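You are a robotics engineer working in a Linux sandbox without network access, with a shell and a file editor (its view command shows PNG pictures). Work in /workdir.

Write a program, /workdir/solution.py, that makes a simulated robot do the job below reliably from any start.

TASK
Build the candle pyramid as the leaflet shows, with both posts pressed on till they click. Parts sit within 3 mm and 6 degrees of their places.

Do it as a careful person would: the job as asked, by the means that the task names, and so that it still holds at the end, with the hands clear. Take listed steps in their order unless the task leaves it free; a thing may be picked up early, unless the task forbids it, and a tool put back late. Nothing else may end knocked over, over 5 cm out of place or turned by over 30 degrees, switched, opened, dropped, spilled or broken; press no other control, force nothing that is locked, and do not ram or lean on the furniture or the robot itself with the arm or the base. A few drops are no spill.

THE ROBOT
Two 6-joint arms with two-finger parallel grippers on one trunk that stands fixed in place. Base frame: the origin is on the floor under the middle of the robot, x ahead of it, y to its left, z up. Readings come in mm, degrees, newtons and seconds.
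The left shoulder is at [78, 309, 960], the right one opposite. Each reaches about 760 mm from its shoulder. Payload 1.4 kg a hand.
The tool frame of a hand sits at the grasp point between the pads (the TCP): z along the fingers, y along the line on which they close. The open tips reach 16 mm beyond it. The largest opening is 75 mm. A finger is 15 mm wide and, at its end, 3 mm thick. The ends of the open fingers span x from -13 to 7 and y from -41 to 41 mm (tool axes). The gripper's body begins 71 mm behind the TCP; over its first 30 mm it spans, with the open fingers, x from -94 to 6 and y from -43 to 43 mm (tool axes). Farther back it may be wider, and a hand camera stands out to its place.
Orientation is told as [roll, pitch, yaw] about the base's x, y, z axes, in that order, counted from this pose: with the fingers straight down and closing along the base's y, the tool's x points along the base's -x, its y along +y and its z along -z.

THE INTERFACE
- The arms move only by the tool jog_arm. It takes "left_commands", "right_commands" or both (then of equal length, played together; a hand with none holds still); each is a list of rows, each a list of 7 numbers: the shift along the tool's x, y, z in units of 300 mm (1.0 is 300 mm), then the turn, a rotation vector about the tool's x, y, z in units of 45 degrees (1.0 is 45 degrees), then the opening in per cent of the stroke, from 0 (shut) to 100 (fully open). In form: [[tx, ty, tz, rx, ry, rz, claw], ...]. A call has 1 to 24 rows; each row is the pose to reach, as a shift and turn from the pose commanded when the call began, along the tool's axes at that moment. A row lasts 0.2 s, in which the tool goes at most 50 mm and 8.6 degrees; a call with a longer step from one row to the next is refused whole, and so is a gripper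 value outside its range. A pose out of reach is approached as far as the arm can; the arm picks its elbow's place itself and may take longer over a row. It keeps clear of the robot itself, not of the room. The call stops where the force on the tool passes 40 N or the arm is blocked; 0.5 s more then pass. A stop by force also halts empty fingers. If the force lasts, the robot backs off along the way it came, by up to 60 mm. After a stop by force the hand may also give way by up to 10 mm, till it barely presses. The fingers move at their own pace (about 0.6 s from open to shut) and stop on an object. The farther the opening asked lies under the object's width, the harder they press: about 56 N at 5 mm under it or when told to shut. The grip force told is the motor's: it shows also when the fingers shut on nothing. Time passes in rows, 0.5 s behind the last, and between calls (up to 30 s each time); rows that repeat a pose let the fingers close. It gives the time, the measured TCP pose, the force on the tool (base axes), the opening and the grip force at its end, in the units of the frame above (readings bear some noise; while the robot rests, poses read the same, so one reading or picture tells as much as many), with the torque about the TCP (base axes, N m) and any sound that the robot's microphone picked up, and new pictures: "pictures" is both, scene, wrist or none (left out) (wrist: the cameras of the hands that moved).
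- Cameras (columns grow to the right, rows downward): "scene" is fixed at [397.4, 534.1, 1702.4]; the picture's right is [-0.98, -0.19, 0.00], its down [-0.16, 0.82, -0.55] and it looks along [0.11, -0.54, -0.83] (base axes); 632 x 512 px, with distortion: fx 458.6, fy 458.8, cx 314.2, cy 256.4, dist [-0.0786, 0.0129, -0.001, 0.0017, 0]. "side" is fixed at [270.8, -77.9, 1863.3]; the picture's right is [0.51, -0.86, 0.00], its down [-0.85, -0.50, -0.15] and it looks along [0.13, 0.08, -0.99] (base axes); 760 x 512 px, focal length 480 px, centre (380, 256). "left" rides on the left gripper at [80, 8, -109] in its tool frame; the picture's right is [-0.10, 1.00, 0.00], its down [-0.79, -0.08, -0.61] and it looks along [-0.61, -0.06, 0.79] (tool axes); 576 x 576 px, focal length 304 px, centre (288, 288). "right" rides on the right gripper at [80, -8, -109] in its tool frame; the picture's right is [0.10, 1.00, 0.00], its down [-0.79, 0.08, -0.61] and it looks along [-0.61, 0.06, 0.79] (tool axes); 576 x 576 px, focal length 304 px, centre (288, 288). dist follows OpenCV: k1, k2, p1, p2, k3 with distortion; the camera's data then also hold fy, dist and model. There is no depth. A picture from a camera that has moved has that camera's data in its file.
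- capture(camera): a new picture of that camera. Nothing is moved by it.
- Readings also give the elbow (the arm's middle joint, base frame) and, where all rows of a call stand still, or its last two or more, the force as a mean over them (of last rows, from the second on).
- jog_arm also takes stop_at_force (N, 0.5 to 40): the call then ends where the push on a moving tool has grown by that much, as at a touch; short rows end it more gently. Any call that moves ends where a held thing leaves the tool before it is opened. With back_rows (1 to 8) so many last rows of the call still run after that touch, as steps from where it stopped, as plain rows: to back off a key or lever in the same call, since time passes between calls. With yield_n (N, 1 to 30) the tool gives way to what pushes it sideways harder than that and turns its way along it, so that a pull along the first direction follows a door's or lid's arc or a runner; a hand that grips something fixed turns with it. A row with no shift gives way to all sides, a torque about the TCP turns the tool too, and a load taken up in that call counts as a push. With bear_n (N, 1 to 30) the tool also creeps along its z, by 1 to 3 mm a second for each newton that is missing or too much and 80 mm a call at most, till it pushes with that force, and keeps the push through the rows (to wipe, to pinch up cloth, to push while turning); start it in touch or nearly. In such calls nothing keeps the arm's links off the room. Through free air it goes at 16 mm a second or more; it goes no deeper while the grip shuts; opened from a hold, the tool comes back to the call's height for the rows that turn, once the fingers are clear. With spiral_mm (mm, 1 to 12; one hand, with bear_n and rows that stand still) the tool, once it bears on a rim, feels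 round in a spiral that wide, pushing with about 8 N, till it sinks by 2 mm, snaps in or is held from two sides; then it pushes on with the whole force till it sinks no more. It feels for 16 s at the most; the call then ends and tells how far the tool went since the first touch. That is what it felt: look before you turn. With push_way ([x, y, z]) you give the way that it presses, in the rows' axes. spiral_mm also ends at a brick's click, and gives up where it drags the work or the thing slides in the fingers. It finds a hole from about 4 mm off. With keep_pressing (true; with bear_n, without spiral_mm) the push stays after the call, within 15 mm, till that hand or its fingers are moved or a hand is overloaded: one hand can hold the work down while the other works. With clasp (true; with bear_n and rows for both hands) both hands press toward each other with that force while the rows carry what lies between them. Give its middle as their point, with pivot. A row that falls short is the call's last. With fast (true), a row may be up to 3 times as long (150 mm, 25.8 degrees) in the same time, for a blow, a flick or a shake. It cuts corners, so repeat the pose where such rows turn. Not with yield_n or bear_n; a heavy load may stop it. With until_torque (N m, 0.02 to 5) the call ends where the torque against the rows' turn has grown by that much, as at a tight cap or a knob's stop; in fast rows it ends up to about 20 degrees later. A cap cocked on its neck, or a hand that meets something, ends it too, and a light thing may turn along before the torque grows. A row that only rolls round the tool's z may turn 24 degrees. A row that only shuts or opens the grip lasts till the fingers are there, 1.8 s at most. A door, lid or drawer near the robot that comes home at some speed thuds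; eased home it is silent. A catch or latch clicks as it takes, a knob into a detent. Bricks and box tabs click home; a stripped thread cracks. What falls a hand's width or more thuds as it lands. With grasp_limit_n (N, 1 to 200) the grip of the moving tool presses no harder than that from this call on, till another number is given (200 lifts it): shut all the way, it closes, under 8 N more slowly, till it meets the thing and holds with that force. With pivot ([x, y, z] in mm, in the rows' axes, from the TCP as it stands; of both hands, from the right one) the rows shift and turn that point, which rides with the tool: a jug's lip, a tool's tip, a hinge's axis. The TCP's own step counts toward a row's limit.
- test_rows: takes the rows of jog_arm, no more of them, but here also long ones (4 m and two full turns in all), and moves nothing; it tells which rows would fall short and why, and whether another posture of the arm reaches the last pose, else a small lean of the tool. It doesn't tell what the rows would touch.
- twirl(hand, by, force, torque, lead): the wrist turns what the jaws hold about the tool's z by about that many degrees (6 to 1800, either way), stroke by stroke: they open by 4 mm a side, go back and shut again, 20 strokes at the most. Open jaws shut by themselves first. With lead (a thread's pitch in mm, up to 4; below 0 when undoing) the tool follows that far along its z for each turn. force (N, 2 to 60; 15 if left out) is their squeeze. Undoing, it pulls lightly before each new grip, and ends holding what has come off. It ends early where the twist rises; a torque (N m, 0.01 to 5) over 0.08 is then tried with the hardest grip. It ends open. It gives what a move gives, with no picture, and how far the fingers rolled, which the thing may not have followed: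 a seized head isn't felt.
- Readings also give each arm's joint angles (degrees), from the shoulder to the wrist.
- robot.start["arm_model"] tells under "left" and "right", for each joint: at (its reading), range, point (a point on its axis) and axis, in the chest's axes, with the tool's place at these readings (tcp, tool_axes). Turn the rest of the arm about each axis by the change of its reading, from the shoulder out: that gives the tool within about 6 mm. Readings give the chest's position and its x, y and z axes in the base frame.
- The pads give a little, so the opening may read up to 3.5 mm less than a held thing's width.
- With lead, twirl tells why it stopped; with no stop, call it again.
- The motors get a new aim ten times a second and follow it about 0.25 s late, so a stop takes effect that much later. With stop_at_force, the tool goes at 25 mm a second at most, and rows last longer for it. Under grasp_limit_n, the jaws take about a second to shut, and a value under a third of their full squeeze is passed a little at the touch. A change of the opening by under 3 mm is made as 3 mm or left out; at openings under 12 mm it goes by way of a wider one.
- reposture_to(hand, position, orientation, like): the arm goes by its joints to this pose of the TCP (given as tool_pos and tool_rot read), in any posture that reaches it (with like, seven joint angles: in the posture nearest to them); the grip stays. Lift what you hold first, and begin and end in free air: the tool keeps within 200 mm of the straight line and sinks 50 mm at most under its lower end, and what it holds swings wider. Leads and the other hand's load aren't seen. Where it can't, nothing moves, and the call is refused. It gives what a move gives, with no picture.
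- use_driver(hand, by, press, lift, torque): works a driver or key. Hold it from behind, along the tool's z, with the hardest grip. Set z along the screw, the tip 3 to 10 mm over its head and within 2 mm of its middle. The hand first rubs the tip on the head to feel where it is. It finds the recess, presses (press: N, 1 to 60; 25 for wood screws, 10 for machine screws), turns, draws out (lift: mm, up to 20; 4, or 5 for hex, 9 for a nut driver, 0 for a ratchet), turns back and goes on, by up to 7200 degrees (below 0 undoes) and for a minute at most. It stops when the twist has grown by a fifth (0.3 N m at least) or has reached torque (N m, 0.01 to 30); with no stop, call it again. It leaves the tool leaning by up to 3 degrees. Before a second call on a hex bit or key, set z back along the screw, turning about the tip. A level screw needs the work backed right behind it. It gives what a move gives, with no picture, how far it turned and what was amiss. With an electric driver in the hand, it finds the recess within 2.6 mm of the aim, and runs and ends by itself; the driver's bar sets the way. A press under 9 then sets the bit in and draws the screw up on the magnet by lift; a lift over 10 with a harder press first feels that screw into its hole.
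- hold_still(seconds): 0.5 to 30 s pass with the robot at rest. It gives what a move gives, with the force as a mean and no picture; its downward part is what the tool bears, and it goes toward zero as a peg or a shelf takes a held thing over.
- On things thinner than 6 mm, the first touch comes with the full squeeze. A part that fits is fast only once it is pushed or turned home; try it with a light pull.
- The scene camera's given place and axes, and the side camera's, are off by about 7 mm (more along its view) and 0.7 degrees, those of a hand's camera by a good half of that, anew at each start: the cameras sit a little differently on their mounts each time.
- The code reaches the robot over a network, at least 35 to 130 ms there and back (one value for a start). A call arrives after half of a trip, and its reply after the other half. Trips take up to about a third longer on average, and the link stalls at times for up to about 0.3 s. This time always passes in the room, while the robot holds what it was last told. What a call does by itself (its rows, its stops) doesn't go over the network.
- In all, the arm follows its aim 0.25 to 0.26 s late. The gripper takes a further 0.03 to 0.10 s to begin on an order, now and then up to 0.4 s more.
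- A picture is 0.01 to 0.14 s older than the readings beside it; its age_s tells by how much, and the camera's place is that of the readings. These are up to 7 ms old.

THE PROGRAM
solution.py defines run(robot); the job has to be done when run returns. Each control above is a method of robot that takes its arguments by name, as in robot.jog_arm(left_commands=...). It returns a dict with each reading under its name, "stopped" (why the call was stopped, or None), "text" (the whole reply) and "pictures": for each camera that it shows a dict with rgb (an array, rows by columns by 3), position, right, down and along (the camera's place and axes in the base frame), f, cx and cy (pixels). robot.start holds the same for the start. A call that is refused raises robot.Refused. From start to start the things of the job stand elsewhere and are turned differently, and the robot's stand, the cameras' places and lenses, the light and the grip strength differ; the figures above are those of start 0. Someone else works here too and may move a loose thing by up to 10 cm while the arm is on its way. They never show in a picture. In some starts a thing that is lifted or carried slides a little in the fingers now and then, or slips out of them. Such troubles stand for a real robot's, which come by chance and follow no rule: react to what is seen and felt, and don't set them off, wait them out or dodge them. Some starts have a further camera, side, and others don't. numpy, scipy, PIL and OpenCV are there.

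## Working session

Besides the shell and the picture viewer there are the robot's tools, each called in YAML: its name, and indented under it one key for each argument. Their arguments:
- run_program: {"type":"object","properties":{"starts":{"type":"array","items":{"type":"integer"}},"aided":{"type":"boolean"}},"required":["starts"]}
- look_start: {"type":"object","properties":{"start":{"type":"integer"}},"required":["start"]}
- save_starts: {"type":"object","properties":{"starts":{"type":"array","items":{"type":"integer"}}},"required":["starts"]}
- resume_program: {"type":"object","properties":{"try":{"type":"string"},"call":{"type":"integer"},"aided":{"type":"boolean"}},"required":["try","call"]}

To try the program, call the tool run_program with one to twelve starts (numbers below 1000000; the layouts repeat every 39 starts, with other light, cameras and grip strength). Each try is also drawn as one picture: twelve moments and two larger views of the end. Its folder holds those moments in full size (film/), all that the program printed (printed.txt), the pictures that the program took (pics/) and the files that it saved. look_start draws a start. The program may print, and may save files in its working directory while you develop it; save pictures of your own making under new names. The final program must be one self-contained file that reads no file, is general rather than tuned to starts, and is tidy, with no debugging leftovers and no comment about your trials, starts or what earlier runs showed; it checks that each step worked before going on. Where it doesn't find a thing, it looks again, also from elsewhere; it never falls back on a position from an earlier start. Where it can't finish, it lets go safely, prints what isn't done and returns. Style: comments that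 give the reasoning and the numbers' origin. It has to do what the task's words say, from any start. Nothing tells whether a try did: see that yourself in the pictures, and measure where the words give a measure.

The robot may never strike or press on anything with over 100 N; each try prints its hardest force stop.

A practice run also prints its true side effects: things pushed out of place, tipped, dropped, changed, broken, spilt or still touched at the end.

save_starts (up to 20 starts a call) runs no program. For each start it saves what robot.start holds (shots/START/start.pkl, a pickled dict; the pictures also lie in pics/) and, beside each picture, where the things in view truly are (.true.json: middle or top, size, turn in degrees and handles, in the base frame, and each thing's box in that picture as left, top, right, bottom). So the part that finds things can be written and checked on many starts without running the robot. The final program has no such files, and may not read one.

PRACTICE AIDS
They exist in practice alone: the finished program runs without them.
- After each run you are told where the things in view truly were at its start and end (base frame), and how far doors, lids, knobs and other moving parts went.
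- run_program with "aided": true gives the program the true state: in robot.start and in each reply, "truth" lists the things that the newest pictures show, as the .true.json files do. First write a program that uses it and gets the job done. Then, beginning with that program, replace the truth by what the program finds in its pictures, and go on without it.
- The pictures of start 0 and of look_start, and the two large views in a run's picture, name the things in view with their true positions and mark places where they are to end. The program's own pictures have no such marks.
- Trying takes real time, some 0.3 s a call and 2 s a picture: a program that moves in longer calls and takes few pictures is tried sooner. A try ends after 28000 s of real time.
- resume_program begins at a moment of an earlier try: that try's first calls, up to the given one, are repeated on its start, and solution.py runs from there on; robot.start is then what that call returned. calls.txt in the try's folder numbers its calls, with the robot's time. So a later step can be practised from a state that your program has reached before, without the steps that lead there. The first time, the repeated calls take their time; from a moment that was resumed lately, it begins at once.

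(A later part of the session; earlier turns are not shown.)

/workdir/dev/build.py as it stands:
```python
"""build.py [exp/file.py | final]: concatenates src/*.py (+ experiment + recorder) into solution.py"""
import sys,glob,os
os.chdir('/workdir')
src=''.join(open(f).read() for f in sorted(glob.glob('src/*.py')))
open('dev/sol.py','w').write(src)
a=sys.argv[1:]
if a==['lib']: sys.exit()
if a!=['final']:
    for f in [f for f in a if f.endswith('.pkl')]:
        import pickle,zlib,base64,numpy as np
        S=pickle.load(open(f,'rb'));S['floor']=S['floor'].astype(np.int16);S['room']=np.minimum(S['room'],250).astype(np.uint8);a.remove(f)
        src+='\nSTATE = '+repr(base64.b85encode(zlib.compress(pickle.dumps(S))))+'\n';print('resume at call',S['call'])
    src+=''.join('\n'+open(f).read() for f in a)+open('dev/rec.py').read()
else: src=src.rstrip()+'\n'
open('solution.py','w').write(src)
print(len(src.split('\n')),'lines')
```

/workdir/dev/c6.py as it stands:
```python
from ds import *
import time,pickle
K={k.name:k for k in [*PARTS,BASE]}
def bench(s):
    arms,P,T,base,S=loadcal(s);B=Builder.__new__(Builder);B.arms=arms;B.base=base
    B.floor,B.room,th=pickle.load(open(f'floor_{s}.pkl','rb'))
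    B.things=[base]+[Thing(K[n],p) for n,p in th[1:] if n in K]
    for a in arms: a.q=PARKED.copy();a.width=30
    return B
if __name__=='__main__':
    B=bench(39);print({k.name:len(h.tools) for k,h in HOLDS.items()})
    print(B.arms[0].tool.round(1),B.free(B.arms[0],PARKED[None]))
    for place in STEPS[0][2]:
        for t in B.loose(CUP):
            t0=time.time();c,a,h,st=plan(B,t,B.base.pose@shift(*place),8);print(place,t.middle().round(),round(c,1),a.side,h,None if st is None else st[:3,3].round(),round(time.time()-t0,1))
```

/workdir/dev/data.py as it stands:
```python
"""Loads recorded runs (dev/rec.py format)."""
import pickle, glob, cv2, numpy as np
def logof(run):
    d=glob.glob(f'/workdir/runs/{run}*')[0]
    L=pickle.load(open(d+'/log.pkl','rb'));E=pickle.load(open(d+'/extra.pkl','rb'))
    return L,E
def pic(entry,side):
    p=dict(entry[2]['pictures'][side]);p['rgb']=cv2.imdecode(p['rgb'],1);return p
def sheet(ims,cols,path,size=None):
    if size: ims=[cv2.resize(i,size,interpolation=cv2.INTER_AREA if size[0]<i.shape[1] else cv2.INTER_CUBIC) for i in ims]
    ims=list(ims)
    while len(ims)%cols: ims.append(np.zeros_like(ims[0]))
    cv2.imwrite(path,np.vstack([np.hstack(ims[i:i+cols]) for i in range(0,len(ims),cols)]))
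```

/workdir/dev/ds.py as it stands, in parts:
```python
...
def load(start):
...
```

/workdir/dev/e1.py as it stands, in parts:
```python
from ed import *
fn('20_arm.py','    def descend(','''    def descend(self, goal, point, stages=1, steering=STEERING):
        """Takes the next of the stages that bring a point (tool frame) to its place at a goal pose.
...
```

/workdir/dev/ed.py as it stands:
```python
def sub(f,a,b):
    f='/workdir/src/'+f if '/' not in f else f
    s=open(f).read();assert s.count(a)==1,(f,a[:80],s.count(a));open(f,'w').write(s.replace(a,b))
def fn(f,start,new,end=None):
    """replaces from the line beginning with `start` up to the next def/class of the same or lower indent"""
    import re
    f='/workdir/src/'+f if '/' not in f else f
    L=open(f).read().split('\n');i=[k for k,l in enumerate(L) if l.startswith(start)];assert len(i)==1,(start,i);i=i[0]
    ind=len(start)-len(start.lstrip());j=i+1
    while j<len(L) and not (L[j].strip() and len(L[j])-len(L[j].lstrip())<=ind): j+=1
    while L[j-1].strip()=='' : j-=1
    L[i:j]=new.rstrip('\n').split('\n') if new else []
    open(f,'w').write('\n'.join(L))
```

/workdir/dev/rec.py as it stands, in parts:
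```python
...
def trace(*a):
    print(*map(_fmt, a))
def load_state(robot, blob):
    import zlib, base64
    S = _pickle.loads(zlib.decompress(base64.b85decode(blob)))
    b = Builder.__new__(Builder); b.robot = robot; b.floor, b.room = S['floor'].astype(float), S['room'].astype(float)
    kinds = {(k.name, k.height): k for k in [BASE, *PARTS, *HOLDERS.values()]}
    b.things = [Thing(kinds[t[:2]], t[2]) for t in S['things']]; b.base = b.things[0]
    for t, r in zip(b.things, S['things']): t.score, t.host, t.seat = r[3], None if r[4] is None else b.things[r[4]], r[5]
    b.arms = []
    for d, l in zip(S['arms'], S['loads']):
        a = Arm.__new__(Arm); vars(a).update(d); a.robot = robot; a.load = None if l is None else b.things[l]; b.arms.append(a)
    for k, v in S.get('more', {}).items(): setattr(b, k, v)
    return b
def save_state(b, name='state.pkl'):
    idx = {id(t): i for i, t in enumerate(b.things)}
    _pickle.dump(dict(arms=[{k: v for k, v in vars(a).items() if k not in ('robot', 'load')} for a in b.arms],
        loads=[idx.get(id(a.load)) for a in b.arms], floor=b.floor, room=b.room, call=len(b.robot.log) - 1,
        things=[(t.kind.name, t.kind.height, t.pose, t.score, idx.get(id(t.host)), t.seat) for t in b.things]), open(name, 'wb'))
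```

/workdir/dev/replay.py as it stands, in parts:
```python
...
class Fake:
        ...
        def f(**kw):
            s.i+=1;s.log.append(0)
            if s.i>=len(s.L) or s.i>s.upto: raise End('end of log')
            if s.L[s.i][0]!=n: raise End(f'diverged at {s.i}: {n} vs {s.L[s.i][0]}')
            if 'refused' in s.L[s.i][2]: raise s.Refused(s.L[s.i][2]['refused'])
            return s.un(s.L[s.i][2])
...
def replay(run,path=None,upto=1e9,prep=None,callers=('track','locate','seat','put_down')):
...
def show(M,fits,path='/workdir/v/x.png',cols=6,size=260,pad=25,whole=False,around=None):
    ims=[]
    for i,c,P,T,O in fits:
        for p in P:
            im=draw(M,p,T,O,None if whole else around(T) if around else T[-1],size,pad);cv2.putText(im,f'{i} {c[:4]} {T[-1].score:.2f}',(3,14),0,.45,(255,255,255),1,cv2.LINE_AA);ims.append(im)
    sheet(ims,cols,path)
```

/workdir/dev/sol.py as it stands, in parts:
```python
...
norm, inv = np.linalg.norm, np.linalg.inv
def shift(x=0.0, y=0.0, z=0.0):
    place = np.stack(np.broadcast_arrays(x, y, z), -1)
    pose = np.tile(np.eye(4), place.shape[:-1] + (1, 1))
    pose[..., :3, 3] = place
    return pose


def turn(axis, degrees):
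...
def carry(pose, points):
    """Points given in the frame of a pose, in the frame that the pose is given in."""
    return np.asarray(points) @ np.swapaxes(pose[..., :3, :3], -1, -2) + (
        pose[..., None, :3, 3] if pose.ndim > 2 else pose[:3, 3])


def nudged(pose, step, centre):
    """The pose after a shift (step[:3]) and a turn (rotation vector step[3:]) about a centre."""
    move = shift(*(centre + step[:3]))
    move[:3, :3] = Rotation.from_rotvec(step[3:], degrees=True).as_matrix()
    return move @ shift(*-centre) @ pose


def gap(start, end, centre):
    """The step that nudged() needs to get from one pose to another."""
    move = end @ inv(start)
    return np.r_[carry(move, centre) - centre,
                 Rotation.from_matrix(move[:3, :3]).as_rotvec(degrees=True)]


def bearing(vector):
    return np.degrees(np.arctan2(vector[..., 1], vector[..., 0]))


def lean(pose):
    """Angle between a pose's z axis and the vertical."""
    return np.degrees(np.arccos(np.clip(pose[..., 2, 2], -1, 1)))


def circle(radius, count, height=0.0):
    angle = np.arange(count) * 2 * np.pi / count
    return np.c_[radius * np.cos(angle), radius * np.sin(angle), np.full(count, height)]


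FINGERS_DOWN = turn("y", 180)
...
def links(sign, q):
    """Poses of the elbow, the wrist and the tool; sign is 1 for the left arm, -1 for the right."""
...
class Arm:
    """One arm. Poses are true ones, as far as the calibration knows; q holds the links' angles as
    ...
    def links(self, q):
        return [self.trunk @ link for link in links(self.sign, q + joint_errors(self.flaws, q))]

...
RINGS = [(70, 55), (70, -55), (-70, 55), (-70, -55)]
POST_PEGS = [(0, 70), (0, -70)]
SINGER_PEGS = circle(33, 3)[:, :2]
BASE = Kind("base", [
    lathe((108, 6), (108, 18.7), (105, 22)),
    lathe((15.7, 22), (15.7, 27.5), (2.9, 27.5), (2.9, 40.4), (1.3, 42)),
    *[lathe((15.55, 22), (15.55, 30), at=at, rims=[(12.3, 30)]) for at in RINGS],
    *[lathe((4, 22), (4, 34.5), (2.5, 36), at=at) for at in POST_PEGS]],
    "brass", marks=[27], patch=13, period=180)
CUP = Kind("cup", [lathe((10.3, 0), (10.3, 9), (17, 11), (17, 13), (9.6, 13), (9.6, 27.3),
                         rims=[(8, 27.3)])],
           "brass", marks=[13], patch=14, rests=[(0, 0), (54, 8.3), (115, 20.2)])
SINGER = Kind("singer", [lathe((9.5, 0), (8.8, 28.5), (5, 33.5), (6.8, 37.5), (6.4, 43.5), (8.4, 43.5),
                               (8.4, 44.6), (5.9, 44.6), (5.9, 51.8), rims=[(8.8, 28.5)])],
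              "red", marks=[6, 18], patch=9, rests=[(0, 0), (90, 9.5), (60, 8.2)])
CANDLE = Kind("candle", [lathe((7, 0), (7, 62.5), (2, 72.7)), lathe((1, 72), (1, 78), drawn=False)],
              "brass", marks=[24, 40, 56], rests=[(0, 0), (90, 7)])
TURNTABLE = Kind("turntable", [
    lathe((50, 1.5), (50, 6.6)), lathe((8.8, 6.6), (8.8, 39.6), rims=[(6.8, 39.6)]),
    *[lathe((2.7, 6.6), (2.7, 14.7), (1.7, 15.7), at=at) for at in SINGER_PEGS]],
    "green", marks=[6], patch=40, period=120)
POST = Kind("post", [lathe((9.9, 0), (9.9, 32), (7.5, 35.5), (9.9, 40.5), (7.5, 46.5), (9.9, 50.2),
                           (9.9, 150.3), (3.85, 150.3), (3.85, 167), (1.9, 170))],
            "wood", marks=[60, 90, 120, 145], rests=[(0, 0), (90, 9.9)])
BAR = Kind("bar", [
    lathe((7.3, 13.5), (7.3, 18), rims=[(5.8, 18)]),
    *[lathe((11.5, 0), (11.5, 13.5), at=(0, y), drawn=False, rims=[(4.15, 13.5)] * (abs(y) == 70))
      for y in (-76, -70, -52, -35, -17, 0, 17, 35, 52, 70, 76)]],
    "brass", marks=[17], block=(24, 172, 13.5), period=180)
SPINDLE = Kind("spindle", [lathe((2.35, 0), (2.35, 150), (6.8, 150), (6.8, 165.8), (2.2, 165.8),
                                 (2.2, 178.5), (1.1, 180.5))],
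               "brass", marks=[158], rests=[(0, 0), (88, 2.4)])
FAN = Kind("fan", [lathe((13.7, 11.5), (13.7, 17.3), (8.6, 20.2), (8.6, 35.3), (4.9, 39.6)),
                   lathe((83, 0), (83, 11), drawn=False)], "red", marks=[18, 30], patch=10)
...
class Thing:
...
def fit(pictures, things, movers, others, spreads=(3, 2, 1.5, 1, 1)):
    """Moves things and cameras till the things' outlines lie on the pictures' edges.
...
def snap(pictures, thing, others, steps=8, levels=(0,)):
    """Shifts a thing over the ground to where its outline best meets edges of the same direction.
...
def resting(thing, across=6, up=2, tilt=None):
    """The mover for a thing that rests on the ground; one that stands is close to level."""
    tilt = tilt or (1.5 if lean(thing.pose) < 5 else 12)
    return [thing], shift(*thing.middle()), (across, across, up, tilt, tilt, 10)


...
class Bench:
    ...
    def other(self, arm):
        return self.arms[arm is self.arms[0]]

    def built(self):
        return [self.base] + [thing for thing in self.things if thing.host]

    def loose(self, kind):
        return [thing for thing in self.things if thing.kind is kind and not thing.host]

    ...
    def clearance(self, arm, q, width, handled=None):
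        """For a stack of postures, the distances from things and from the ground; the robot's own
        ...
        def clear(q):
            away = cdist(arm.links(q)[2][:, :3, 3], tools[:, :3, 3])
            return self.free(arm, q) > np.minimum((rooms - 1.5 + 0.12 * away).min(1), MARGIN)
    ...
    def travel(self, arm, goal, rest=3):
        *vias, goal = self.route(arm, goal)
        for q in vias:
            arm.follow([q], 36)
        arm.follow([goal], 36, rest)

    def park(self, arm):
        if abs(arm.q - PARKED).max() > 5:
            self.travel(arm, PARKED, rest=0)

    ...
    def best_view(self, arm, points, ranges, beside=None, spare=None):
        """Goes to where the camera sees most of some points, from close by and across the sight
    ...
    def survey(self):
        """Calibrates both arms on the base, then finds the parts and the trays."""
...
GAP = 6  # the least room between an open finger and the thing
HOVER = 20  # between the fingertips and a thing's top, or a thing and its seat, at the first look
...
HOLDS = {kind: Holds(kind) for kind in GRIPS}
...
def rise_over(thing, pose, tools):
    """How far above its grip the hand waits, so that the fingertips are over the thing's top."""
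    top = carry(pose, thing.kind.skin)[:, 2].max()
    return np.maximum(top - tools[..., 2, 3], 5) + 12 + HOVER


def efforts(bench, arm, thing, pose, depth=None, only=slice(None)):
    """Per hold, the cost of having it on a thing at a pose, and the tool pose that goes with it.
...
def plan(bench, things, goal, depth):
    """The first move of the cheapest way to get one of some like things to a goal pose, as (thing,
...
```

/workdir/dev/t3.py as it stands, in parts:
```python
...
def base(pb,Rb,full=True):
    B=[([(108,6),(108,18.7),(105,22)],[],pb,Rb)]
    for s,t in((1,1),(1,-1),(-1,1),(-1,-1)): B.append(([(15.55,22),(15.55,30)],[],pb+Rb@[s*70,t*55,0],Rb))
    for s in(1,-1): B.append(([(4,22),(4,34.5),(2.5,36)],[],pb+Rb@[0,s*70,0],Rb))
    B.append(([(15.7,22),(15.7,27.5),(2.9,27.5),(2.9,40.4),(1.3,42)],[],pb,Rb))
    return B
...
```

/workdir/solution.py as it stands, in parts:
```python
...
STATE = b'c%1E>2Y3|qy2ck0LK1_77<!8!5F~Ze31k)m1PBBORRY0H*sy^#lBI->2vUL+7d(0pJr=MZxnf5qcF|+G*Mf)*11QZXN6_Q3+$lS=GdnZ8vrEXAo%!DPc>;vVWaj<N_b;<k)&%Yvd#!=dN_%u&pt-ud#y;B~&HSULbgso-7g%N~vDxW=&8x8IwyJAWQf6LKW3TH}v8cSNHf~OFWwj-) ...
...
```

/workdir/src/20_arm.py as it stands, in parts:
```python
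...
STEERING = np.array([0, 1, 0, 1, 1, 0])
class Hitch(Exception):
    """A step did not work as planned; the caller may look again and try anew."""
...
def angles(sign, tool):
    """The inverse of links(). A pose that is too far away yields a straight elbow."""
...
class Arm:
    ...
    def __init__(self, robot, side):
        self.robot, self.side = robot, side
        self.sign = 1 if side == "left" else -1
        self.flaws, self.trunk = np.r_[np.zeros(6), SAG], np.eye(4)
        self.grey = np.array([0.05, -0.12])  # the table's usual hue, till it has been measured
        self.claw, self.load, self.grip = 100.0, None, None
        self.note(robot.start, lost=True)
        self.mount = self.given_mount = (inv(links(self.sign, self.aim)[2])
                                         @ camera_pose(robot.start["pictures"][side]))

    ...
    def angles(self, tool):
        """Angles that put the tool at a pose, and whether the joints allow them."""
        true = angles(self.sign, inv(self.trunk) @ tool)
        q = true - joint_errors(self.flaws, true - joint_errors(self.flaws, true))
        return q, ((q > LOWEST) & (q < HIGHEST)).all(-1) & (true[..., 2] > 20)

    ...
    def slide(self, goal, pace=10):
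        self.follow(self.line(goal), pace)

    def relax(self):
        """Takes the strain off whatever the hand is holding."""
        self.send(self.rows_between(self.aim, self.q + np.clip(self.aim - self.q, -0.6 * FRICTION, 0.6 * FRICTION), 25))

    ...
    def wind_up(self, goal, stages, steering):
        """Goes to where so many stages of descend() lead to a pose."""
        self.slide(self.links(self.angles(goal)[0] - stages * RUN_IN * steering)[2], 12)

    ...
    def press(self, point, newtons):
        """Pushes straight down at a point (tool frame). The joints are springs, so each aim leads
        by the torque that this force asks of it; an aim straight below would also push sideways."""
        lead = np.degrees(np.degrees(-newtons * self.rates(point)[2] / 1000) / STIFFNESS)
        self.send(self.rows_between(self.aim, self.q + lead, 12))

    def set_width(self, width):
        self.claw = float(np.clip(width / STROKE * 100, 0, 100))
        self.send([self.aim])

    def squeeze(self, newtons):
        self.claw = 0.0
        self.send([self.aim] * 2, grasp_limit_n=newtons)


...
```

```bash
cd /workdir
cat > src/80_job.py <<'EOF'


# --------------------------------------------------------------------------------------------
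# Handling the parts
# --------------------------------------------------------------------------------------------

# The leaflet's steps: each part, what it sits on, where on that, and how deep it goes in.
STEPS = [(CUP, BASE, [(*ring, 22) for ring in RINGS], 8),
         (TURNTABLE, BASE, [(0, 0, 26)], 16),
         (SINGER, TURNTABLE, [(*peg, 6.6) for peg in SINGER_PEGS], 9),
         (CANDLE, CUP, [(0, 0, 13)], 14),
         (POST, BASE, [(*peg, 22) for peg in POST_PEGS], 14),
         (BAR, BASE, [(0, 0, 172.3)], 19.7),
         (SPINDLE, BASE, [(0, 0, 42)], 148),
         (FAN, SPINDLE, [(0, 0, 155)], 14)]
SQUEEZE = {CANDLE: 18, POST: 200}  # newtons; wax is soft, and a post is pressed on by friction


class Lost(Hitch):
    """A thing is not where it was thought to be."""

    def __init__(self, thing):
        super().__init__(f"a {thing.kind.name} is not where it was")
        self.thing = thing


class Builder(Bench):
    def locate(self, arm, thing, across):
        """Fits a loose thing to a new close picture, in which it may be so many mm off."""
        pictures, trial = [self.look(arm)], Thing(thing.kind, thing.pose)
        others = [other for other in self.things if other is not thing]
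        if across > 3:
            snap(pictures, trial, others, 6)
        fit(pictures, [trial], [resting(trial, across, 1.2, 0.5 if lean(trial.pose) < 4 else 4)], others)
        trace("  locate", trial.middle() - thing.middle(), trial.score)
        if trial.score < 0.33:
            raise Lost(thing)
        thing.pose = trial.pose

    def open_around(self, arm, thing, tool, width):
        """Opens the fingers wider than the least gap as long as the neighbours stay as far off."""
        q = arm.angles(tool)[0][None]
        arm.set_width(width + 2 * max(spare for spare in (GAP, 9, 13) if spare == GAP or self.clearance(
            arm, q, width + 2 * spare, thing)[0][0] > spare - 3))

    def take(self, arm, thing, hold):
        holds = HOLDS[thing.kind]
        width, point = holds.widths[hold], holds.pads[hold]
        tool = efforts(self, arm, thing, thing.pose, only=[hold])[1][0]
        relative, rise = inv(thing.pose) @ tool, rise_over(thing, thing.pose, tool)
        self.open_around(arm, thing, tool, width)
        self.travel(arm, arm.angles(shift(z=rise) @ tool)[0])
        self.locate(arm, thing, 5)
        arm.wind_up(thing.pose @ relative, 2, np.array([0, 1, 0, 1, 0, 0]))
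        arm.descend(thing.pose @ relative, point, 2)
        self.locate(arm, thing, 2)
        arm.descend(thing.pose @ relative, point)
        trace("  at", gap(arm.tool, thing.pose @ relative, carry(arm.tool, point)))
        arm.squeeze(SQUEEZE.get(thing.kind, 35))
        trace("  width", arm.width, width)
        if not width - 5.5 < arm.width < width + 2:
            raise Hitch(f"the fingers closed to {arm.width:.0f} mm on the {thing.kind.name}")
        # The pads centre the thing and square it up.
        grip = inv(arm.tool) @ thing.pose
        middle = carry(grip @ relative, point)
        across = (0, 1, 0) - grip[1, 2] * grip[:3, 2]
        if thing.kind is BAR and not point[0]:
            across = grip[:3, 0] * np.sign(grip[1, 0])
        arm.grip = nudged(grip, np.r_[0, -middle[1], 0, np.degrees(np.cross(across, (0, 1, 0)))], middle)
        arm.load, arm.hold = thing, hold
        arm.slide(shift(z=rise) @ arm.tool)

    def release(self, arm):
        """Lets go and rises clear."""
        arm.relax()
        thing = arm.load
        thing.pose, arm.load = arm.tool @ arm.grip, None
        self.open_around(arm, thing, arm.tool, HOLDS[thing.kind].widths[arm.hold])
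        arm.slide(shift(z=rise_over(thing, thing.pose, arm.tool)) @ arm.tool)

    def in_hand(self, arm):
        """The mover for a held thing: it may slide along the pads and swing between them."""
        return [arm.load], arm.tool @ shift(z=8), (2.5, 0.5, 2.5, 1, 5, 1)

    def riders(self, host):
        return [host] + [rider for thing in self.things if thing.host is host for rider in self.riders(thing)]

    def track(self, pictures, host, arm=None):
        """Fits the pyramid, the part that is built on and what an arm holds to pictures from both
        hands. All ends up relative to the first camera, so the arms' own errors drop out."""
        def movers():
            return [(self.built(), self.base.pose, (3, 3, 2, 0.4, 0.4, 1.5))] + [
                ([each], each.pose, (2, 2, 2, 0.3, 0.3, 0.3)) for each in pictures[1:]]
        frame = [thing for thing in self.built() if thing.kind in (BASE, POST, BAR) or thing is host]
        fit(pictures, frame, movers(), self.things, (5, 3, 2))
        plays = [(self.riders(host), host.pose, (0.6, 0.6, 0.5, 0.7, 0.7, 4))] * (host is not self.base)
        held = [arm.load] if arm else []
        fit(pictures, frame + held, movers() + plays + [self.in_hand(arm) for _ in held],
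            self.things, (4, 3, 2, 1.5, 1, 1))
        if arm:
            arm.grip = inv(arm.tool) @ arm.load.pose

    def over(self, arm, pose, depth):
        """Carries the load to above a pose. Returns its spin about the pose's axis."""
        thing = arm.load
        cost, tool = efforts(self, arm, thing, pose, depth, [arm.hold])
        if not np.isfinite(cost[0]):
            raise Hitch(f"the {thing.kind.name}'s place is blocked")
        spin = turn("z", bearing((inv(pose) @ tool[0] @ arm.grip)[:, 1]) - 90)
        if thing.kind is BAR:
            spin = turn("z", 180 * (spin[0, 0] < 0))
        self.travel(arm, arm.angles(shift(z=depth + HOVER) @ tool[0])[0])
        return spin

    def put_down(self, arm, pose):
        """Sets the load on the ground and finds how it has come to rest."""
        thing = arm.load
        pose = pose @ self.over(arm, pose, 0)
        fit([self.look(arm)], [thing], [self.in_hand(arm)], self.things, (4, 3, 2, 1.5, 1, 1))
        arm.grip = inv(arm.tool) @ thing.pose
        point = carry(arm.grip, (0, 0, 0 if lean(pose) < 5 else thing.kind.height / 2))
        goal = shift(z=-2) @ pose @ inv(arm.grip)
        arm.wind_up(goal, 2, np.array([0, 1, 0, 1, 0, 0]))
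        for stages in (2, 1):
            arm.descend(goal, point, stages)
        self.release(arm)
        self.locate(arm, thing, 5)

    def seat(self, arm, host, place, depth):
        """Puts the load into its seat while the other hand's camera watches from the side."""
        thing, watcher = arm.load, self.other(arm)
        steering = STEERING + np.eye(6)[5] * (thing.kind is BAR)
        spin = self.over(arm, self.place(host, place), depth)

        def goal(height):
            return self.place(host, place) @ shift(z=height) @ spin @ inv(arm.grip)

        def look():
            self.track([self.look(arm), self.look(watcher)], host, arm)
            trace("  look", miss(depth), self.base.score, host.score, thing.score)

        def miss(height):
            return gap(goal(height), arm.tool, carry(arm.tool, arm.grip[:3, 3]))

        def descend(height, stages=1):
            arm.descend(goal(height), arm.grip[:3, 3], stages, steering)
        mouth = carry(self.place(host, place), np.r_[circle(13, 8, depth + 2), circle(16, 8, depth + 20)])
        self.best_view(watcher, mouth, (220, 260, 310, 370), (arm.tool @ arm.mount)[:3, 3],
                       arm.angles(goal(0))[0])
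        look()
        inside = max(depth - 20, 0)
        for _ in range(5):
            arm.wind_up(goal(depth + 1.5), 3.2, steering)
            for stages in (3, 2):
                descend(depth + 1.5, stages)
                look()
            descend(depth + 1.5)
            trace("  mouth", miss(depth))
            for stages in (2, 1) if depth > 10 else (1,):
                descend(inside - 3, stages)
            trace("  sunk", miss(0))
            if miss(inside)[2] > 2:
                descend(inside - 3)
                trace("  again", miss(0))
            if miss(depth)[2] < -5:
                break
            arm.relax()
            arm.slide(shift(z=12) @ arm.tool)
        else:
            raise Hitch(f"the {thing.kind.name} does not go in")
        if thing.kind is SPINDLE:
            for height in (45, 32, 0):
                arm.slide(goal(height))
                look()
        if thing.kind is POST:
            for newtons in range(5, 36, 5):
                arm.press(arm.grip[:3, 3], newtons)
                trace("  press", newtons, arm.force, miss(0), [l for l in arm.text.split("\n") if "lick" in l or "ound" in l])
                if "click" in arm.text:
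                    break
        self.release(arm)
        pictures = [self.look(arm), self.look(watcher)]
        self.track(pictures, host)
        trials = [Thing(thing.kind, pose) for pose in (thing.pose, self.place(host, place) @ spin)]
        for trial in trials:
            fit(pictures, [trial], [([trial], trial.pose, (3, 3, 3, 5, 5, 5))],
                [other for other in self.things if other is not thing])
        thing.pose = max(trials, key=lambda trial: trial.score).pose
        offset = inv(self.place(host, place)) @ thing.pose
        trace("  result", offset[:3, 3], lean(offset), [trial.score for trial in trials])
        thing.host, thing.seat = host, place

    def place(self, host, place):
        """A seat's pose. It is upright and turned like the base, whatever its host's turn."""
        return shift(*carry(host.pose, place) - self.base.pose[:3, 3]) @ self.base.pose

    def vacancy(self):
        """The next seat to fill: in the leaflet's order, and within a step the far ones first."""
        for kind, host_kind, places, depth in STEPS:
            filled = [(thing.host, thing.seat) for thing in self.things if thing.kind is kind]
            seats = [(host, place) for host in self.built() if host.kind is host_kind
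                     for place in places if (host, place) not in filled]
            if seats:
                return kind, *max(seats, key=lambda seat: self.place(*seat)[0, 3]), depth

    def advance(self, kind, host, place, depth):
        """Makes the next move toward filling a seat."""
        thing, arm, hold, stop = plan(self, self.loose(kind), self.place(host, place), depth)
        trace(" ", arm.side, "tilt", lean(HOLDS[kind].tools[hold] @ FINGERS_DOWN), "stop" * (stop is not None), "call", len(self.robot.log))
        self.park(self.other(arm))
        self.take(arm, thing, hold)
        if stop is None:
            self.seat(arm, host, place, depth)
        else:
            self.put_down(arm, stop)
EOF
python - <<'EOF'
import sys;sys.path.insert(0,'dev')
from ed import *
sub('20_arm.py','self.claw, self.load, self.grip = 100.0, None, None','self.claw = 100.0\n        self.load = self.hold = self.grip = None  # what is held, how, and its pose in the tool frame')
sub('/workdir/dev/rec.py',"floor=b.floor, room=b.room, call=len(b.robot.log) - 1,","floor=b.floor, room=b.room, call=len(b.robot.log) - 1 + getattr(b, 'call0', 0),")
sub('/workdir/dev/rec.py',"    for k, v in S.get","    b.call0 = S['call']\n    for k, v in S.get")
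EOF
cat > exp/e7.py <<'EOF'
def run(robot):
    if 'STATE' in globals(): b=load_state(robot,STATE)
    else: b=Builder(robot);b.survey()
    last=None
    while v:=b.vacancy():
        if v[0] is not last: save_state(b,v[0].name+'.pkl');last=v[0]
        b.advance(*v)
    for a in b.arms: b.park(a)
EOF
python dev/build.py exp/e7.py runs/017_start0/s0.pkl
```

```text
resume at call 63
1488 lines
```

resume_program:
  try: "017_start0"
  call: 63
  aided: true

```text
start 0: the program ran to its end; ended at 841 s after 498 calls; force stops 0; side effects: py post0 is still touched; picture: runs/021_start0/film.png
truly, at the start (base frame, mm): pyramid base middle [576.0, -29.0, 761.0], turned -90.0 degrees; brass candle cup middle [415.0, 330.0, 762.0], turned 87.0 degrees; pyramid candle middle [495.0, 315.0, 786.0], turned -90.0 degrees; brass candle cup middle [425.0, 255.0, 762.0], turned -90.0 degrees; pyramid candle middle [495.0, 255.0, 786.0], turned -90.0 degrees; brass candle cup middle [411.0, 6.0, 753.0], turned 128.0 degrees; pyramid candle middle [495.0, 195.0, 786.0], turned -90.0 degrees; brass candle cup middle [433.0, 91.0, 756.0], turned 3.0 degrees; pyramid candle middle [495.0, 135.0, 786.0], turned -90.0 degrees; turntable middle [452.0, -247.0, 769.0], turned -90.0 degrees; carol singer middle [558.0, -393.0, 775.0], turned 170.0 degrees; carol singer middle [392.0, -391.0, 775.0], turned -7.0 degrees; carol singer middle [448.0, -474.0, 749.0], turned 0.0 degrees; cross bar middle [565.0, -249.0, 758.0], turned -98.0 degrees; spindle middle [650.0, -386.0, 839.0], turned -90.0 degrees; fan wheel middle [620.0, 225.0, 768.0], turned -90.0 degrees
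truly, at the end (base frame, mm): pyramid base middle [575.0, -27.0, 761.0], turned -91.0 degrees; brass candle cup middle [506.0, 30.0, 775.0], turned 45.0 degrees; pyramid candle middle [503.0, -80.0, 811.0], turned -144.0 degrees; brass candle cup middle [503.0, -80.0, 775.0], turned -118.0 degrees; pyramid candle middle [646.0, 26.0, 811.0], turned -112.0 degrees; brass candle cup middle [643.0, -84.0, 775.0], turned 97.0 degrees; pyramid candle middle [506.0, 29.0, 811.0], turned -108.0 degrees; brass candle cup middle [646.0, 26.0, 775.0], turned 58.0 degrees; pyramid candle middle [643.0, -84.0, 811.0], turned -121.0 degrees; turntable middle [575.0, -27.0, 788.0], turned -83.0 degrees; carol singer middle [588.0, 3.0, 801.0], turned -139.0 degrees; carol singer middle [595.0, -53.0, 801.0], turned 38.0 degrees; carol singer middle [542.0, -31.0, 801.0], turned 81.0 degrees; cross bar middle [565.0, -249.0, 758.0], turned -98.0 degrees; spindle middle [650.0, -386.0, 839.0], turned -90.0 degrees; fan wheel middle [619.0, 225.0, 768.0], turned -90.0 degrees
45 0.52 0.62
  look [-3.0 3.0 10.1 0.5 -0.7 0.7] 0.49 0.55 0.51
  mouth [-0.0 -0.1 -1.3 -0.3 -1.1 -0.1]
  sunk [0.1 0.1 1.0 -0.4 -0.8 -0.0]
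  result [1.2 0.4 0.6] 1.52 (0.67 0.67)
plan candle [490.3 193.3 789.2] 0.24 0.15
  left tilt 20.00  call 400
  locate [0.9 0.2 0.1] 0.65
  locate [0.9 0.0 -0.3] 0.58
  at [-0.7 0.7 -0.1 -0.0 0.3 -0.5]
  width 13.10 14
  look [-2.9 1.2 28.0 0.1 1.1 -0.2] 0.63 0.54 0.61
  look [-6.3 -1.4 11.7 -0.8 1.3 -0.2] 0.63 0.51 0.59
  look [2.2 -3.1 10.8 -1.4 -0.9 0.1] 0.64 0.55 0.53
  mouth [-1.7 1.9 2.0 -0.3 0.1 0.4]
  sunk [0.2 0.3 -0.4 -0.1 0.4 0.4]
  result [0.2 0.3 0.2] 0.84 (0.60 0.61)
plan candle [492.0 314.1 789.8] 0.61 0.83
  left tilt 32.00  call 432
  locate [2.9 0.3 -0.4] 0.58
  locate [0.9 -0.4 0.5] 0.66
  at [-1.4 -1.2 -1.7 0.2 1.0 -0.5]
  width 13.00 14
  look [-0.4 -0.3 18.3 1.5 0.4 -0.4] 0.61 0.54 0.53
  look [-3.2 -2.9 22.4 -1.2 -0.9 -0.3] 0.64 0.52 0.58
  look [-2.7 -1.8 8.5 0.1 0.0 -0.0] 0.62 0.55 0.60
  mouth [-2.1 1.7 -0.3 0.7 0.3 0.3]
  sunk [0.1 -0.3 -1.2 0.9 0.2 0.5]
  result [0.4 0.2 0.5] 0.50 (0.59 0.59)
plan post [641.3 -223.9 833.9] 0.19 1.74
  right tilt 44.00  call 465
  locate [-0.6 -0.9 -1.3] 0.72
  locate [-0.4 -0.6 -0.3] 0.61
  at [0.2 -1.1 1.9 -0.1 0.2 -0.6]
  width 18.60 19.80
  look [4.4 2.1 23.5 0.4 -0.7 0.4] 0.56 0.56 0.61
  look [-8.0 0.2 12.9 0.0 0.7 1.0] 0.52 0.52 0.53
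  look [-6.3 -2.2 3.6 -0.4 0.7 0.3] 0.54 0.54 0.61
  mouth [-1.4 -0.1 1.2 -0.2 -0.0 0.2]
  sunk [3.2 3.1 7.8 0.1 -0.5 0.0]
  again [1.2 2.6 -1.4 -0.1 0.2 -0.1]
  press 5 [3.8 3.5 10.6] [0.5 3.1 -2.1 -0.1 0.3 -0.1] ()
  press 10 [0.6 0.2 18.9] [-1.1 3.3 -6.4 0.1 0.3 -0.0] ()
Traceback (most recent call last):
  File "solution.py", line 1457, in run
    try: _run(r)
         ~~~~^^^
  File "solution.py", line 1430, in run
    b.advance(*v)
    ~~~~~~~~~^^^^
  File "solution.py", line 1418, in advance
    self.seat(arm, host, place, depth)
    ~~~~~~~~~^^^^^^^^^^^^^^^^^^^^^^^^^
  File "solution.py", line 1382, in seat
    arm.press(arm.grip[:3, 3], newtons)
    ~~~~~~~~~^^^^^^^^^^^^^^^^^^^^^^^^^^
  File "solution.py", line 280, in press
    self.send(self.rows_between(self.aim, self.q + lead, 12))
    ~~~~~~~~~^^^^^^^^^^^^^^^^^^^^^^^^^^^^^^^^^^^^^^^^^^^^^^^^
  File "solution.py", line 202, in send
    raise Hitch(f"the {self.side} arm stopped: {trouble}")
<run_path>.Hitch: the right arm stopped: stopped in row 10 (right hand): the arm was blocked; the commanded pose is now the measured one

calls 499 pics 152 real 885 cpu 39
```

```bash
cd /workdir && grep -v -e locate -e width runs/021_start0/printed.txt | awk '/^plan/{printf "\n%s %s|",$2,$NF;next} /look/{printf " L(%s,%s,%s)",$2,$3,$4;next} /mouth|sunk|again| at /{printf " %s(%s,%s,%s)",$1,$2,$3,$4;next} /result/{printf " %s",$0;next}' | tr -d '[]' | head -14; ls runs/021_start0/*.pkl
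```

```text
cup 1.74| at(-1.7,1.5,-1.8) L(5.7,-1.6,32.3) L(-5.4,-1.4,14.7) L(-1.2,-1.2,9.4) mouth(-0.4,1.5,0.6) sunk(0.3,-0.4,0.1)   result 0.6 0.2 -0.2 0.96 (0.57 0.57)
cup 1.82| at(-1.0,-0.5,-1.8) L(-7.3,-4.4,19.8) L(-5.1,0.3,14.6) L(-6.9,-2.4,1.1) mouth(0.2,-1.3,2.9) sunk(5.9,2.0,8.3) again(5.5,3.5,7.5) L(-0.1,4.1,28.5) L(0.2,2.0,15.1) mouth(-0.4,-0.0,2.3) sunk(-0.1,1.4,-0.1)   result 0.1 -0.3 -0.4 0.56 (0.58 0.59)
cup 0.73| at(2.7,0.6,0.2) L(6.4,-7.6,20.3) L(-5.9,-3.3,16.2) L(-4.5,-1.5,8.0) mouth(0.3,0.6,2.7) sunk(-0.2,0.7,-0.7)   result 0.5 0.3 -0.2 1.75 (0.55 0.54)
cup 1.43| at(-0.9,-0.4,-0.2) L(-2.0,-1.7,23.2) L(-6.4,-2.3,14.9) L(-4.3,0.0,7.5) mouth(-0.2,0.6,2.3) sunk(0.0,-0.6,5.0) again(0.2,-0.6,4.5) L(-7.2,-2.9,22.3) L(-3.4,-1.0,10.4) mouth(-0.3,-1.0,3.2) sunk(4.1,-3.6,6.8) again(3.4,-5.0,6.3) L(-4.6,-2.4,21.5) L(0.7,-1.7,12.0) mouth(0.9,-1.1,6.5) sunk(-0.7,-0.3,-0.9)   result 0.3 -0.5 -0.6 0.53 (0.54 0.54)
turntable 0.52| at(-0.1,-0.4,-0.9) L(-6.2,-2.9,13.2) L(-8.2,0.4,4.7) L(-5.7,-0.4,3.8) mouth(3.2,2.8,6.7) sunk(3.7,2.5,15.1) again(5.1,2.1,13.6) L(-5.6,1.1,20.9) L(-3.9,-0.2,5.8) mouth(0.5,0.9,4.5) sunk(0.9,1.2,12.3) again(1.4,0.4,11.2) L(-5.6,0.8,15.3) L(-5.8,-1.6,4.0) mouth(1.3,0.5,6.2) sunk(0.2,0.6,5.1) again(0.2,0.1,0.5)   result 0.4 0.3 2.2 0.07 (0.59 0.59)
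singer 2.66| at(-0.3,-0.4,1.0) L(0.4,-3.5,26.3) L(-6.1,0.6,11.0) L(-0.7,1.0,9.3) mouth(-1.0,0.3,2.2) sunk(0.1,-0.2,-0.2)   result -0.2 0.0 0.4 0.15 (0.60 0.60)
singer 1.85| at(-1.7,0.2,-1.7) L(-0.9,-0.8,21.6) L(-4.1,1.3,11.6) L(-2.1,0.2,7.1) mouth(1.2,0.6,5.1) sunk(1.7,0.9,5.4) again(1.6,1.2,3.9)   result 0.3 -0.3 0.2 0.15 (0.67 0.67)
singer 3.20| at(-0.1,-0.4,1.3) L(-2.6,-0.6,20.2) L(-2.8,3.1,16.2) L(-1.1,1.4,9.2) mouth(-1.9,-0.5,-0.5) sunk(-0.5,0.7,0.7)   result 0.4 -0.2 0.3 0.48 (0.64 0.64)
candle 1.81| at(0.1,-1.7,0.3) L(-4.2,-0.9,25.8) L(-6.0,-4.5,16.3) L(-4.3,-1.4,7.6) mouth(-0.4,0.2,2.3) sunk(8.7,-3.3,13.4) again(9.2,-4.4,12.7) L(0.9,-0.9,32.0) L(-0.5,-0.6,11.9) mouth(-1.2,2.3,0.9) sunk(-0.1,-1.2,-0.8)   result 0.1 -0.1 -0.0 0.98 (0.62 0.62)
candle 1.15| at(2.6,0.3,4.2) L(-11.3,-0.8,14.6) L(-4.1,3.9,23.0) L(-3.0,3.0,10.1) mouth(-0.0,-0.1,-1.3) sunk(0.1,0.1,1.0)   result 1.2 0.4 0.6 1.52 (0.67 0.67)
candle 0.15| at(-0.7,0.7,-0.1) L(-2.9,1.2,28.0) L(-6.3,-1.4,11.7) L(2.2,-3.1,10.8) mouth(-1.7,1.9,2.0) sunk(0.2,0.3,-0.4)   result 0.2 0.3 0.2 0.84 (0.60 0.61)
candle 0.83| at(-1.4,-1.2,-1.7) L(-0.4,-0.3,18.3) L(-3.2,-2.9,22.4) L(-2.7,-1.8,8.5) mouth(-2.1,1.7,-0.3) sunk(0.1,-0.3,-1.2)   result 0.4 0.2 0.5 0.50 (0.59 0.59)
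post 1.74| at(0.2,-1.1,1.9) L(4.4,2.1,23.5) L(-8.0,0.2,12.9) L(-6.3,-2.2,3.6) mouth(-1.4,-0.1,1.2) sunk(3.2,3.1,7.8) again(1.2,2.6,-1.4)runs/021_start0/candle.pkl
runs/021_start0/cup.pkl
runs/021_start0/extra.pkl
runs/021_start0/log.pkl
runs/021_start0/post.pkl
runs/021_start0/singer.pkl
runs/021_start0/turntable.pkl
```

View /workdir/runs/021_start0/film.png

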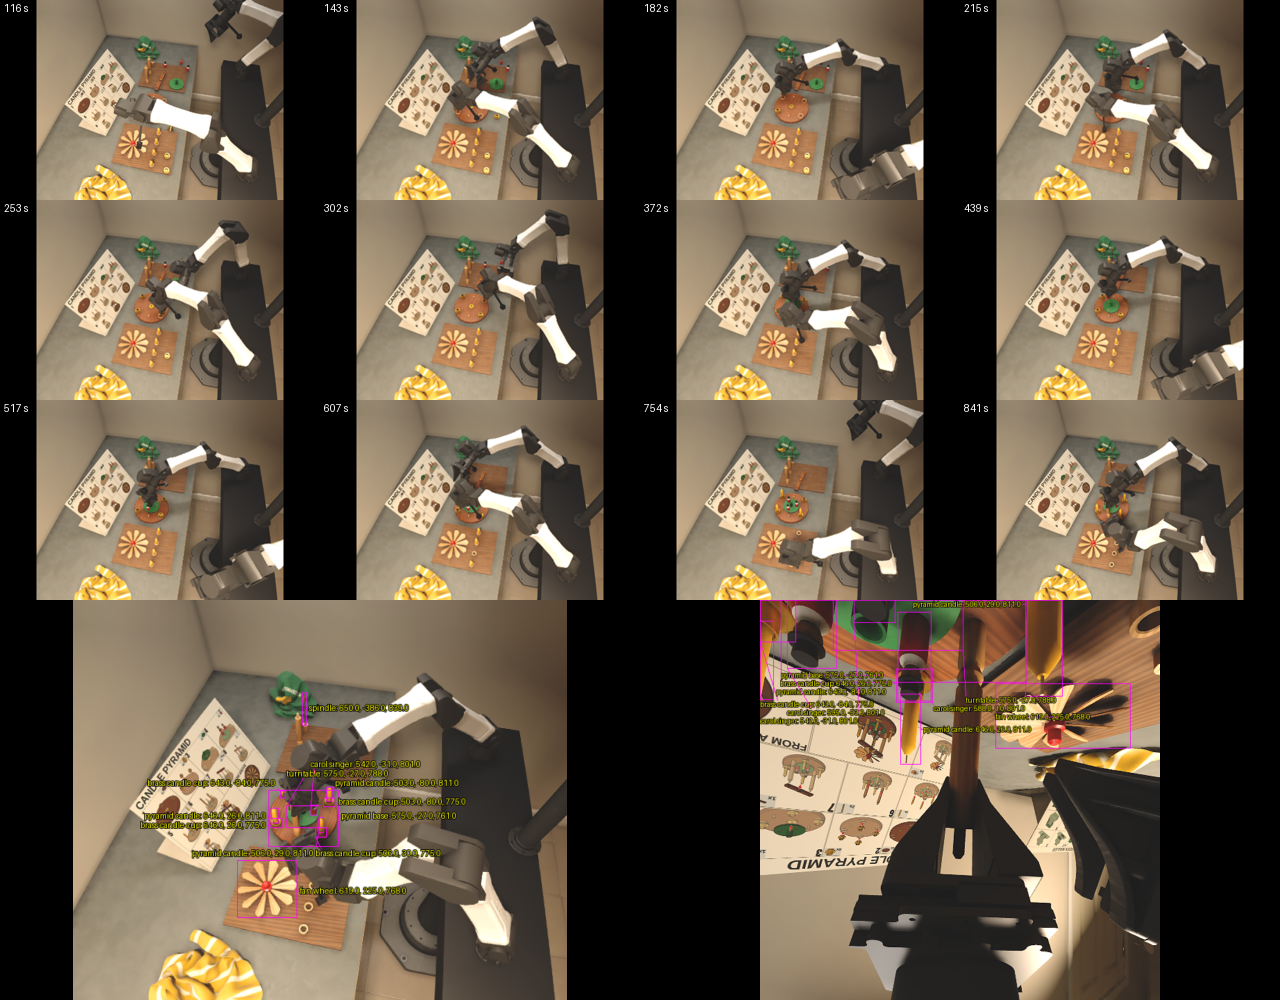

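```bash
cd /workdir/dev && cat > r5.py <<'EOF'
from replay import *
def prep(M):
    s0=M.Arm.send
    def send(a,aims,**o):
        q0=a.q
        try: s0(a,aims,**o)
        finally:
            if M.R.i>=492: 
                n=len(aims);print(M.R.i,n,'aim-q',(np.array(aims)[min(n-1,9 if M.R.i==498 else 99)]-q0).round(1),'dq',(a.q-q0).round(1),'F',a.force.round(1),'cart',M.gap(M.links(a.sign,q0)[2],M.links(a.sign,np.array(aims)[min(n-1,9 if M.R.i==498 else 99)])[2],M.links(a.sign,q0)[2][:3,3]).round(),a.q.round())
    M.Arm.send=send;M.trace=lambda *a:None
M=replay('021',prep=prep)
print(M.L[-1][2]['text'][:300]);print([l for l in M.L[-1][2]['text'].split('\n') if 'sound' in l or 'force' in l])
show(M,[f for f in M.FITS if f[0]>480 and f[3][-1].kind is M.POST and f[1]=='track'],size=380,cols=4,around=lambda T:M.carry(T[-1].pose,[(20,20,-20),(-20,-20,30),(20,-20,30),(-20,20,-20)]))
EOF
python r5.py 2>&1 | grep -v -e File -e '\^' | tail -14
```

```text
    raise Hitch(f"the {self.side} arm stopped: {trouble}")
m.Hitch: the right arm stopped: stopped in row 10 (right hand): the arm was blocked; the commanded pose is now the measured one

clock: 841.1
left_tool_pos: [552.3, 145.1, 867.4]
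left_tool_rot: [-6.5, -73.3, -40.6]
left_force: [-0.7, 0.5, -0.1]
left_ft_torque: [0.0, 0.02, 0.04]
left_width: 39.8
left_grasp_force: 0.0
left_joint angles: [6.6, 33.9, 0.0, 120.4, -42.9, 51.3, -11.9]
left_elbow: [225.9, 280.9, 1178.8]
right_tool_po
['left_force: [-0.7, 0.5, -0.1]', 'left_grasp_force: 0.0', 'right_force: [-5.5, -4.0, 4.4]', 'right_grasp_force: 55.9']
```

```bash
cd /workdir/dev && sed -i 's/M.R.i>=492/M.R.i>=492-63+63/' r5.py && python r5.py 2>&1 | head -8; tail -5 ../runs/021_start0/calls.txt
```

```text
492 4 aim-q [ 0.   1.9  0.  -2.6  1.   0. ] dq [ 0.1  0.4  0.2 -1.4  0.3 -0. ] F [-2.7 -2.   1.7] cart [  8.   2. -13.  -0.  -1.  -1.] [35. 49. 59. 24. 93.  5.]
493 4 aim-q [ 0.   2.6  0.  -1.8  0.7  0. ] dq [ 0.   0.4  0.  -1.1  0.1  0. ] F [-8.4 -6.1  2.2] cart [  4.   0. -22.  -1.   0.  -1.] [35. 50. 59. 23. 93.  5.]
494 4 aim-q [ 0.   3.7  0.  -1.1  0.6  0. ] dq [ 0.   0.6  0.1 -0.6 -0.   0.1] F [-3.4 -2.   3.5] cart [  1.  -2. -36.  -2.   2.  -0.] [35. 50. 59. 23. 93.  5.]
495 4 aim-q [0.  4.1 0.  1.3 0.7 0. ] dq [ 0.   0.9  0.1 -0.3 -0.   0.3] F [-10.5  -7.5   2.6] cart [ -7.  -7. -46.  -4.   4.  -1.] [35. 51. 59. 23. 93.  5.]
496 4 aim-q [ 0.   3.6  2.9  3.8 -0.1 -0. ] dq [ 0.  -0.   0.2 -0.1 -0.   0.1] F [ 3.8  3.5 10.6] cart [-27. -18. -65.  -6.   9.   0.] [35. 51. 60. 22. 93.  5.]
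497 10 aim-q [ 0.1  7.2  5.8  7.6 -0.2 -0.1] dq [ 0.  -0.3  1.7 -1.4 -0.2  0. ] F [ 0.6  0.2 18.9] cart [ -60.  -40. -122.  -12.   17.    0.] [35. 51. 61. 21. 93.  5.]
498 10 aim-q [ 0.1 10.8  8.7 11.5 -0.3 -0.1] dq [ 0.1 -1.3  2.3 -2.3  0.3 -0. ] F [-5.5 -4.   4.4] cart [ -99.  -67. -170.  -18.   26.    0.] [35. 49. 64. 19. 93.  5.]
^^^^^^^^^^^^^^^^^^
557 833.0 s jog_arm
558 834.4 s jog_arm
559 835.7 s jog_arm
560 838.3 s jog_arm
561 841.1 s jog_arm
```

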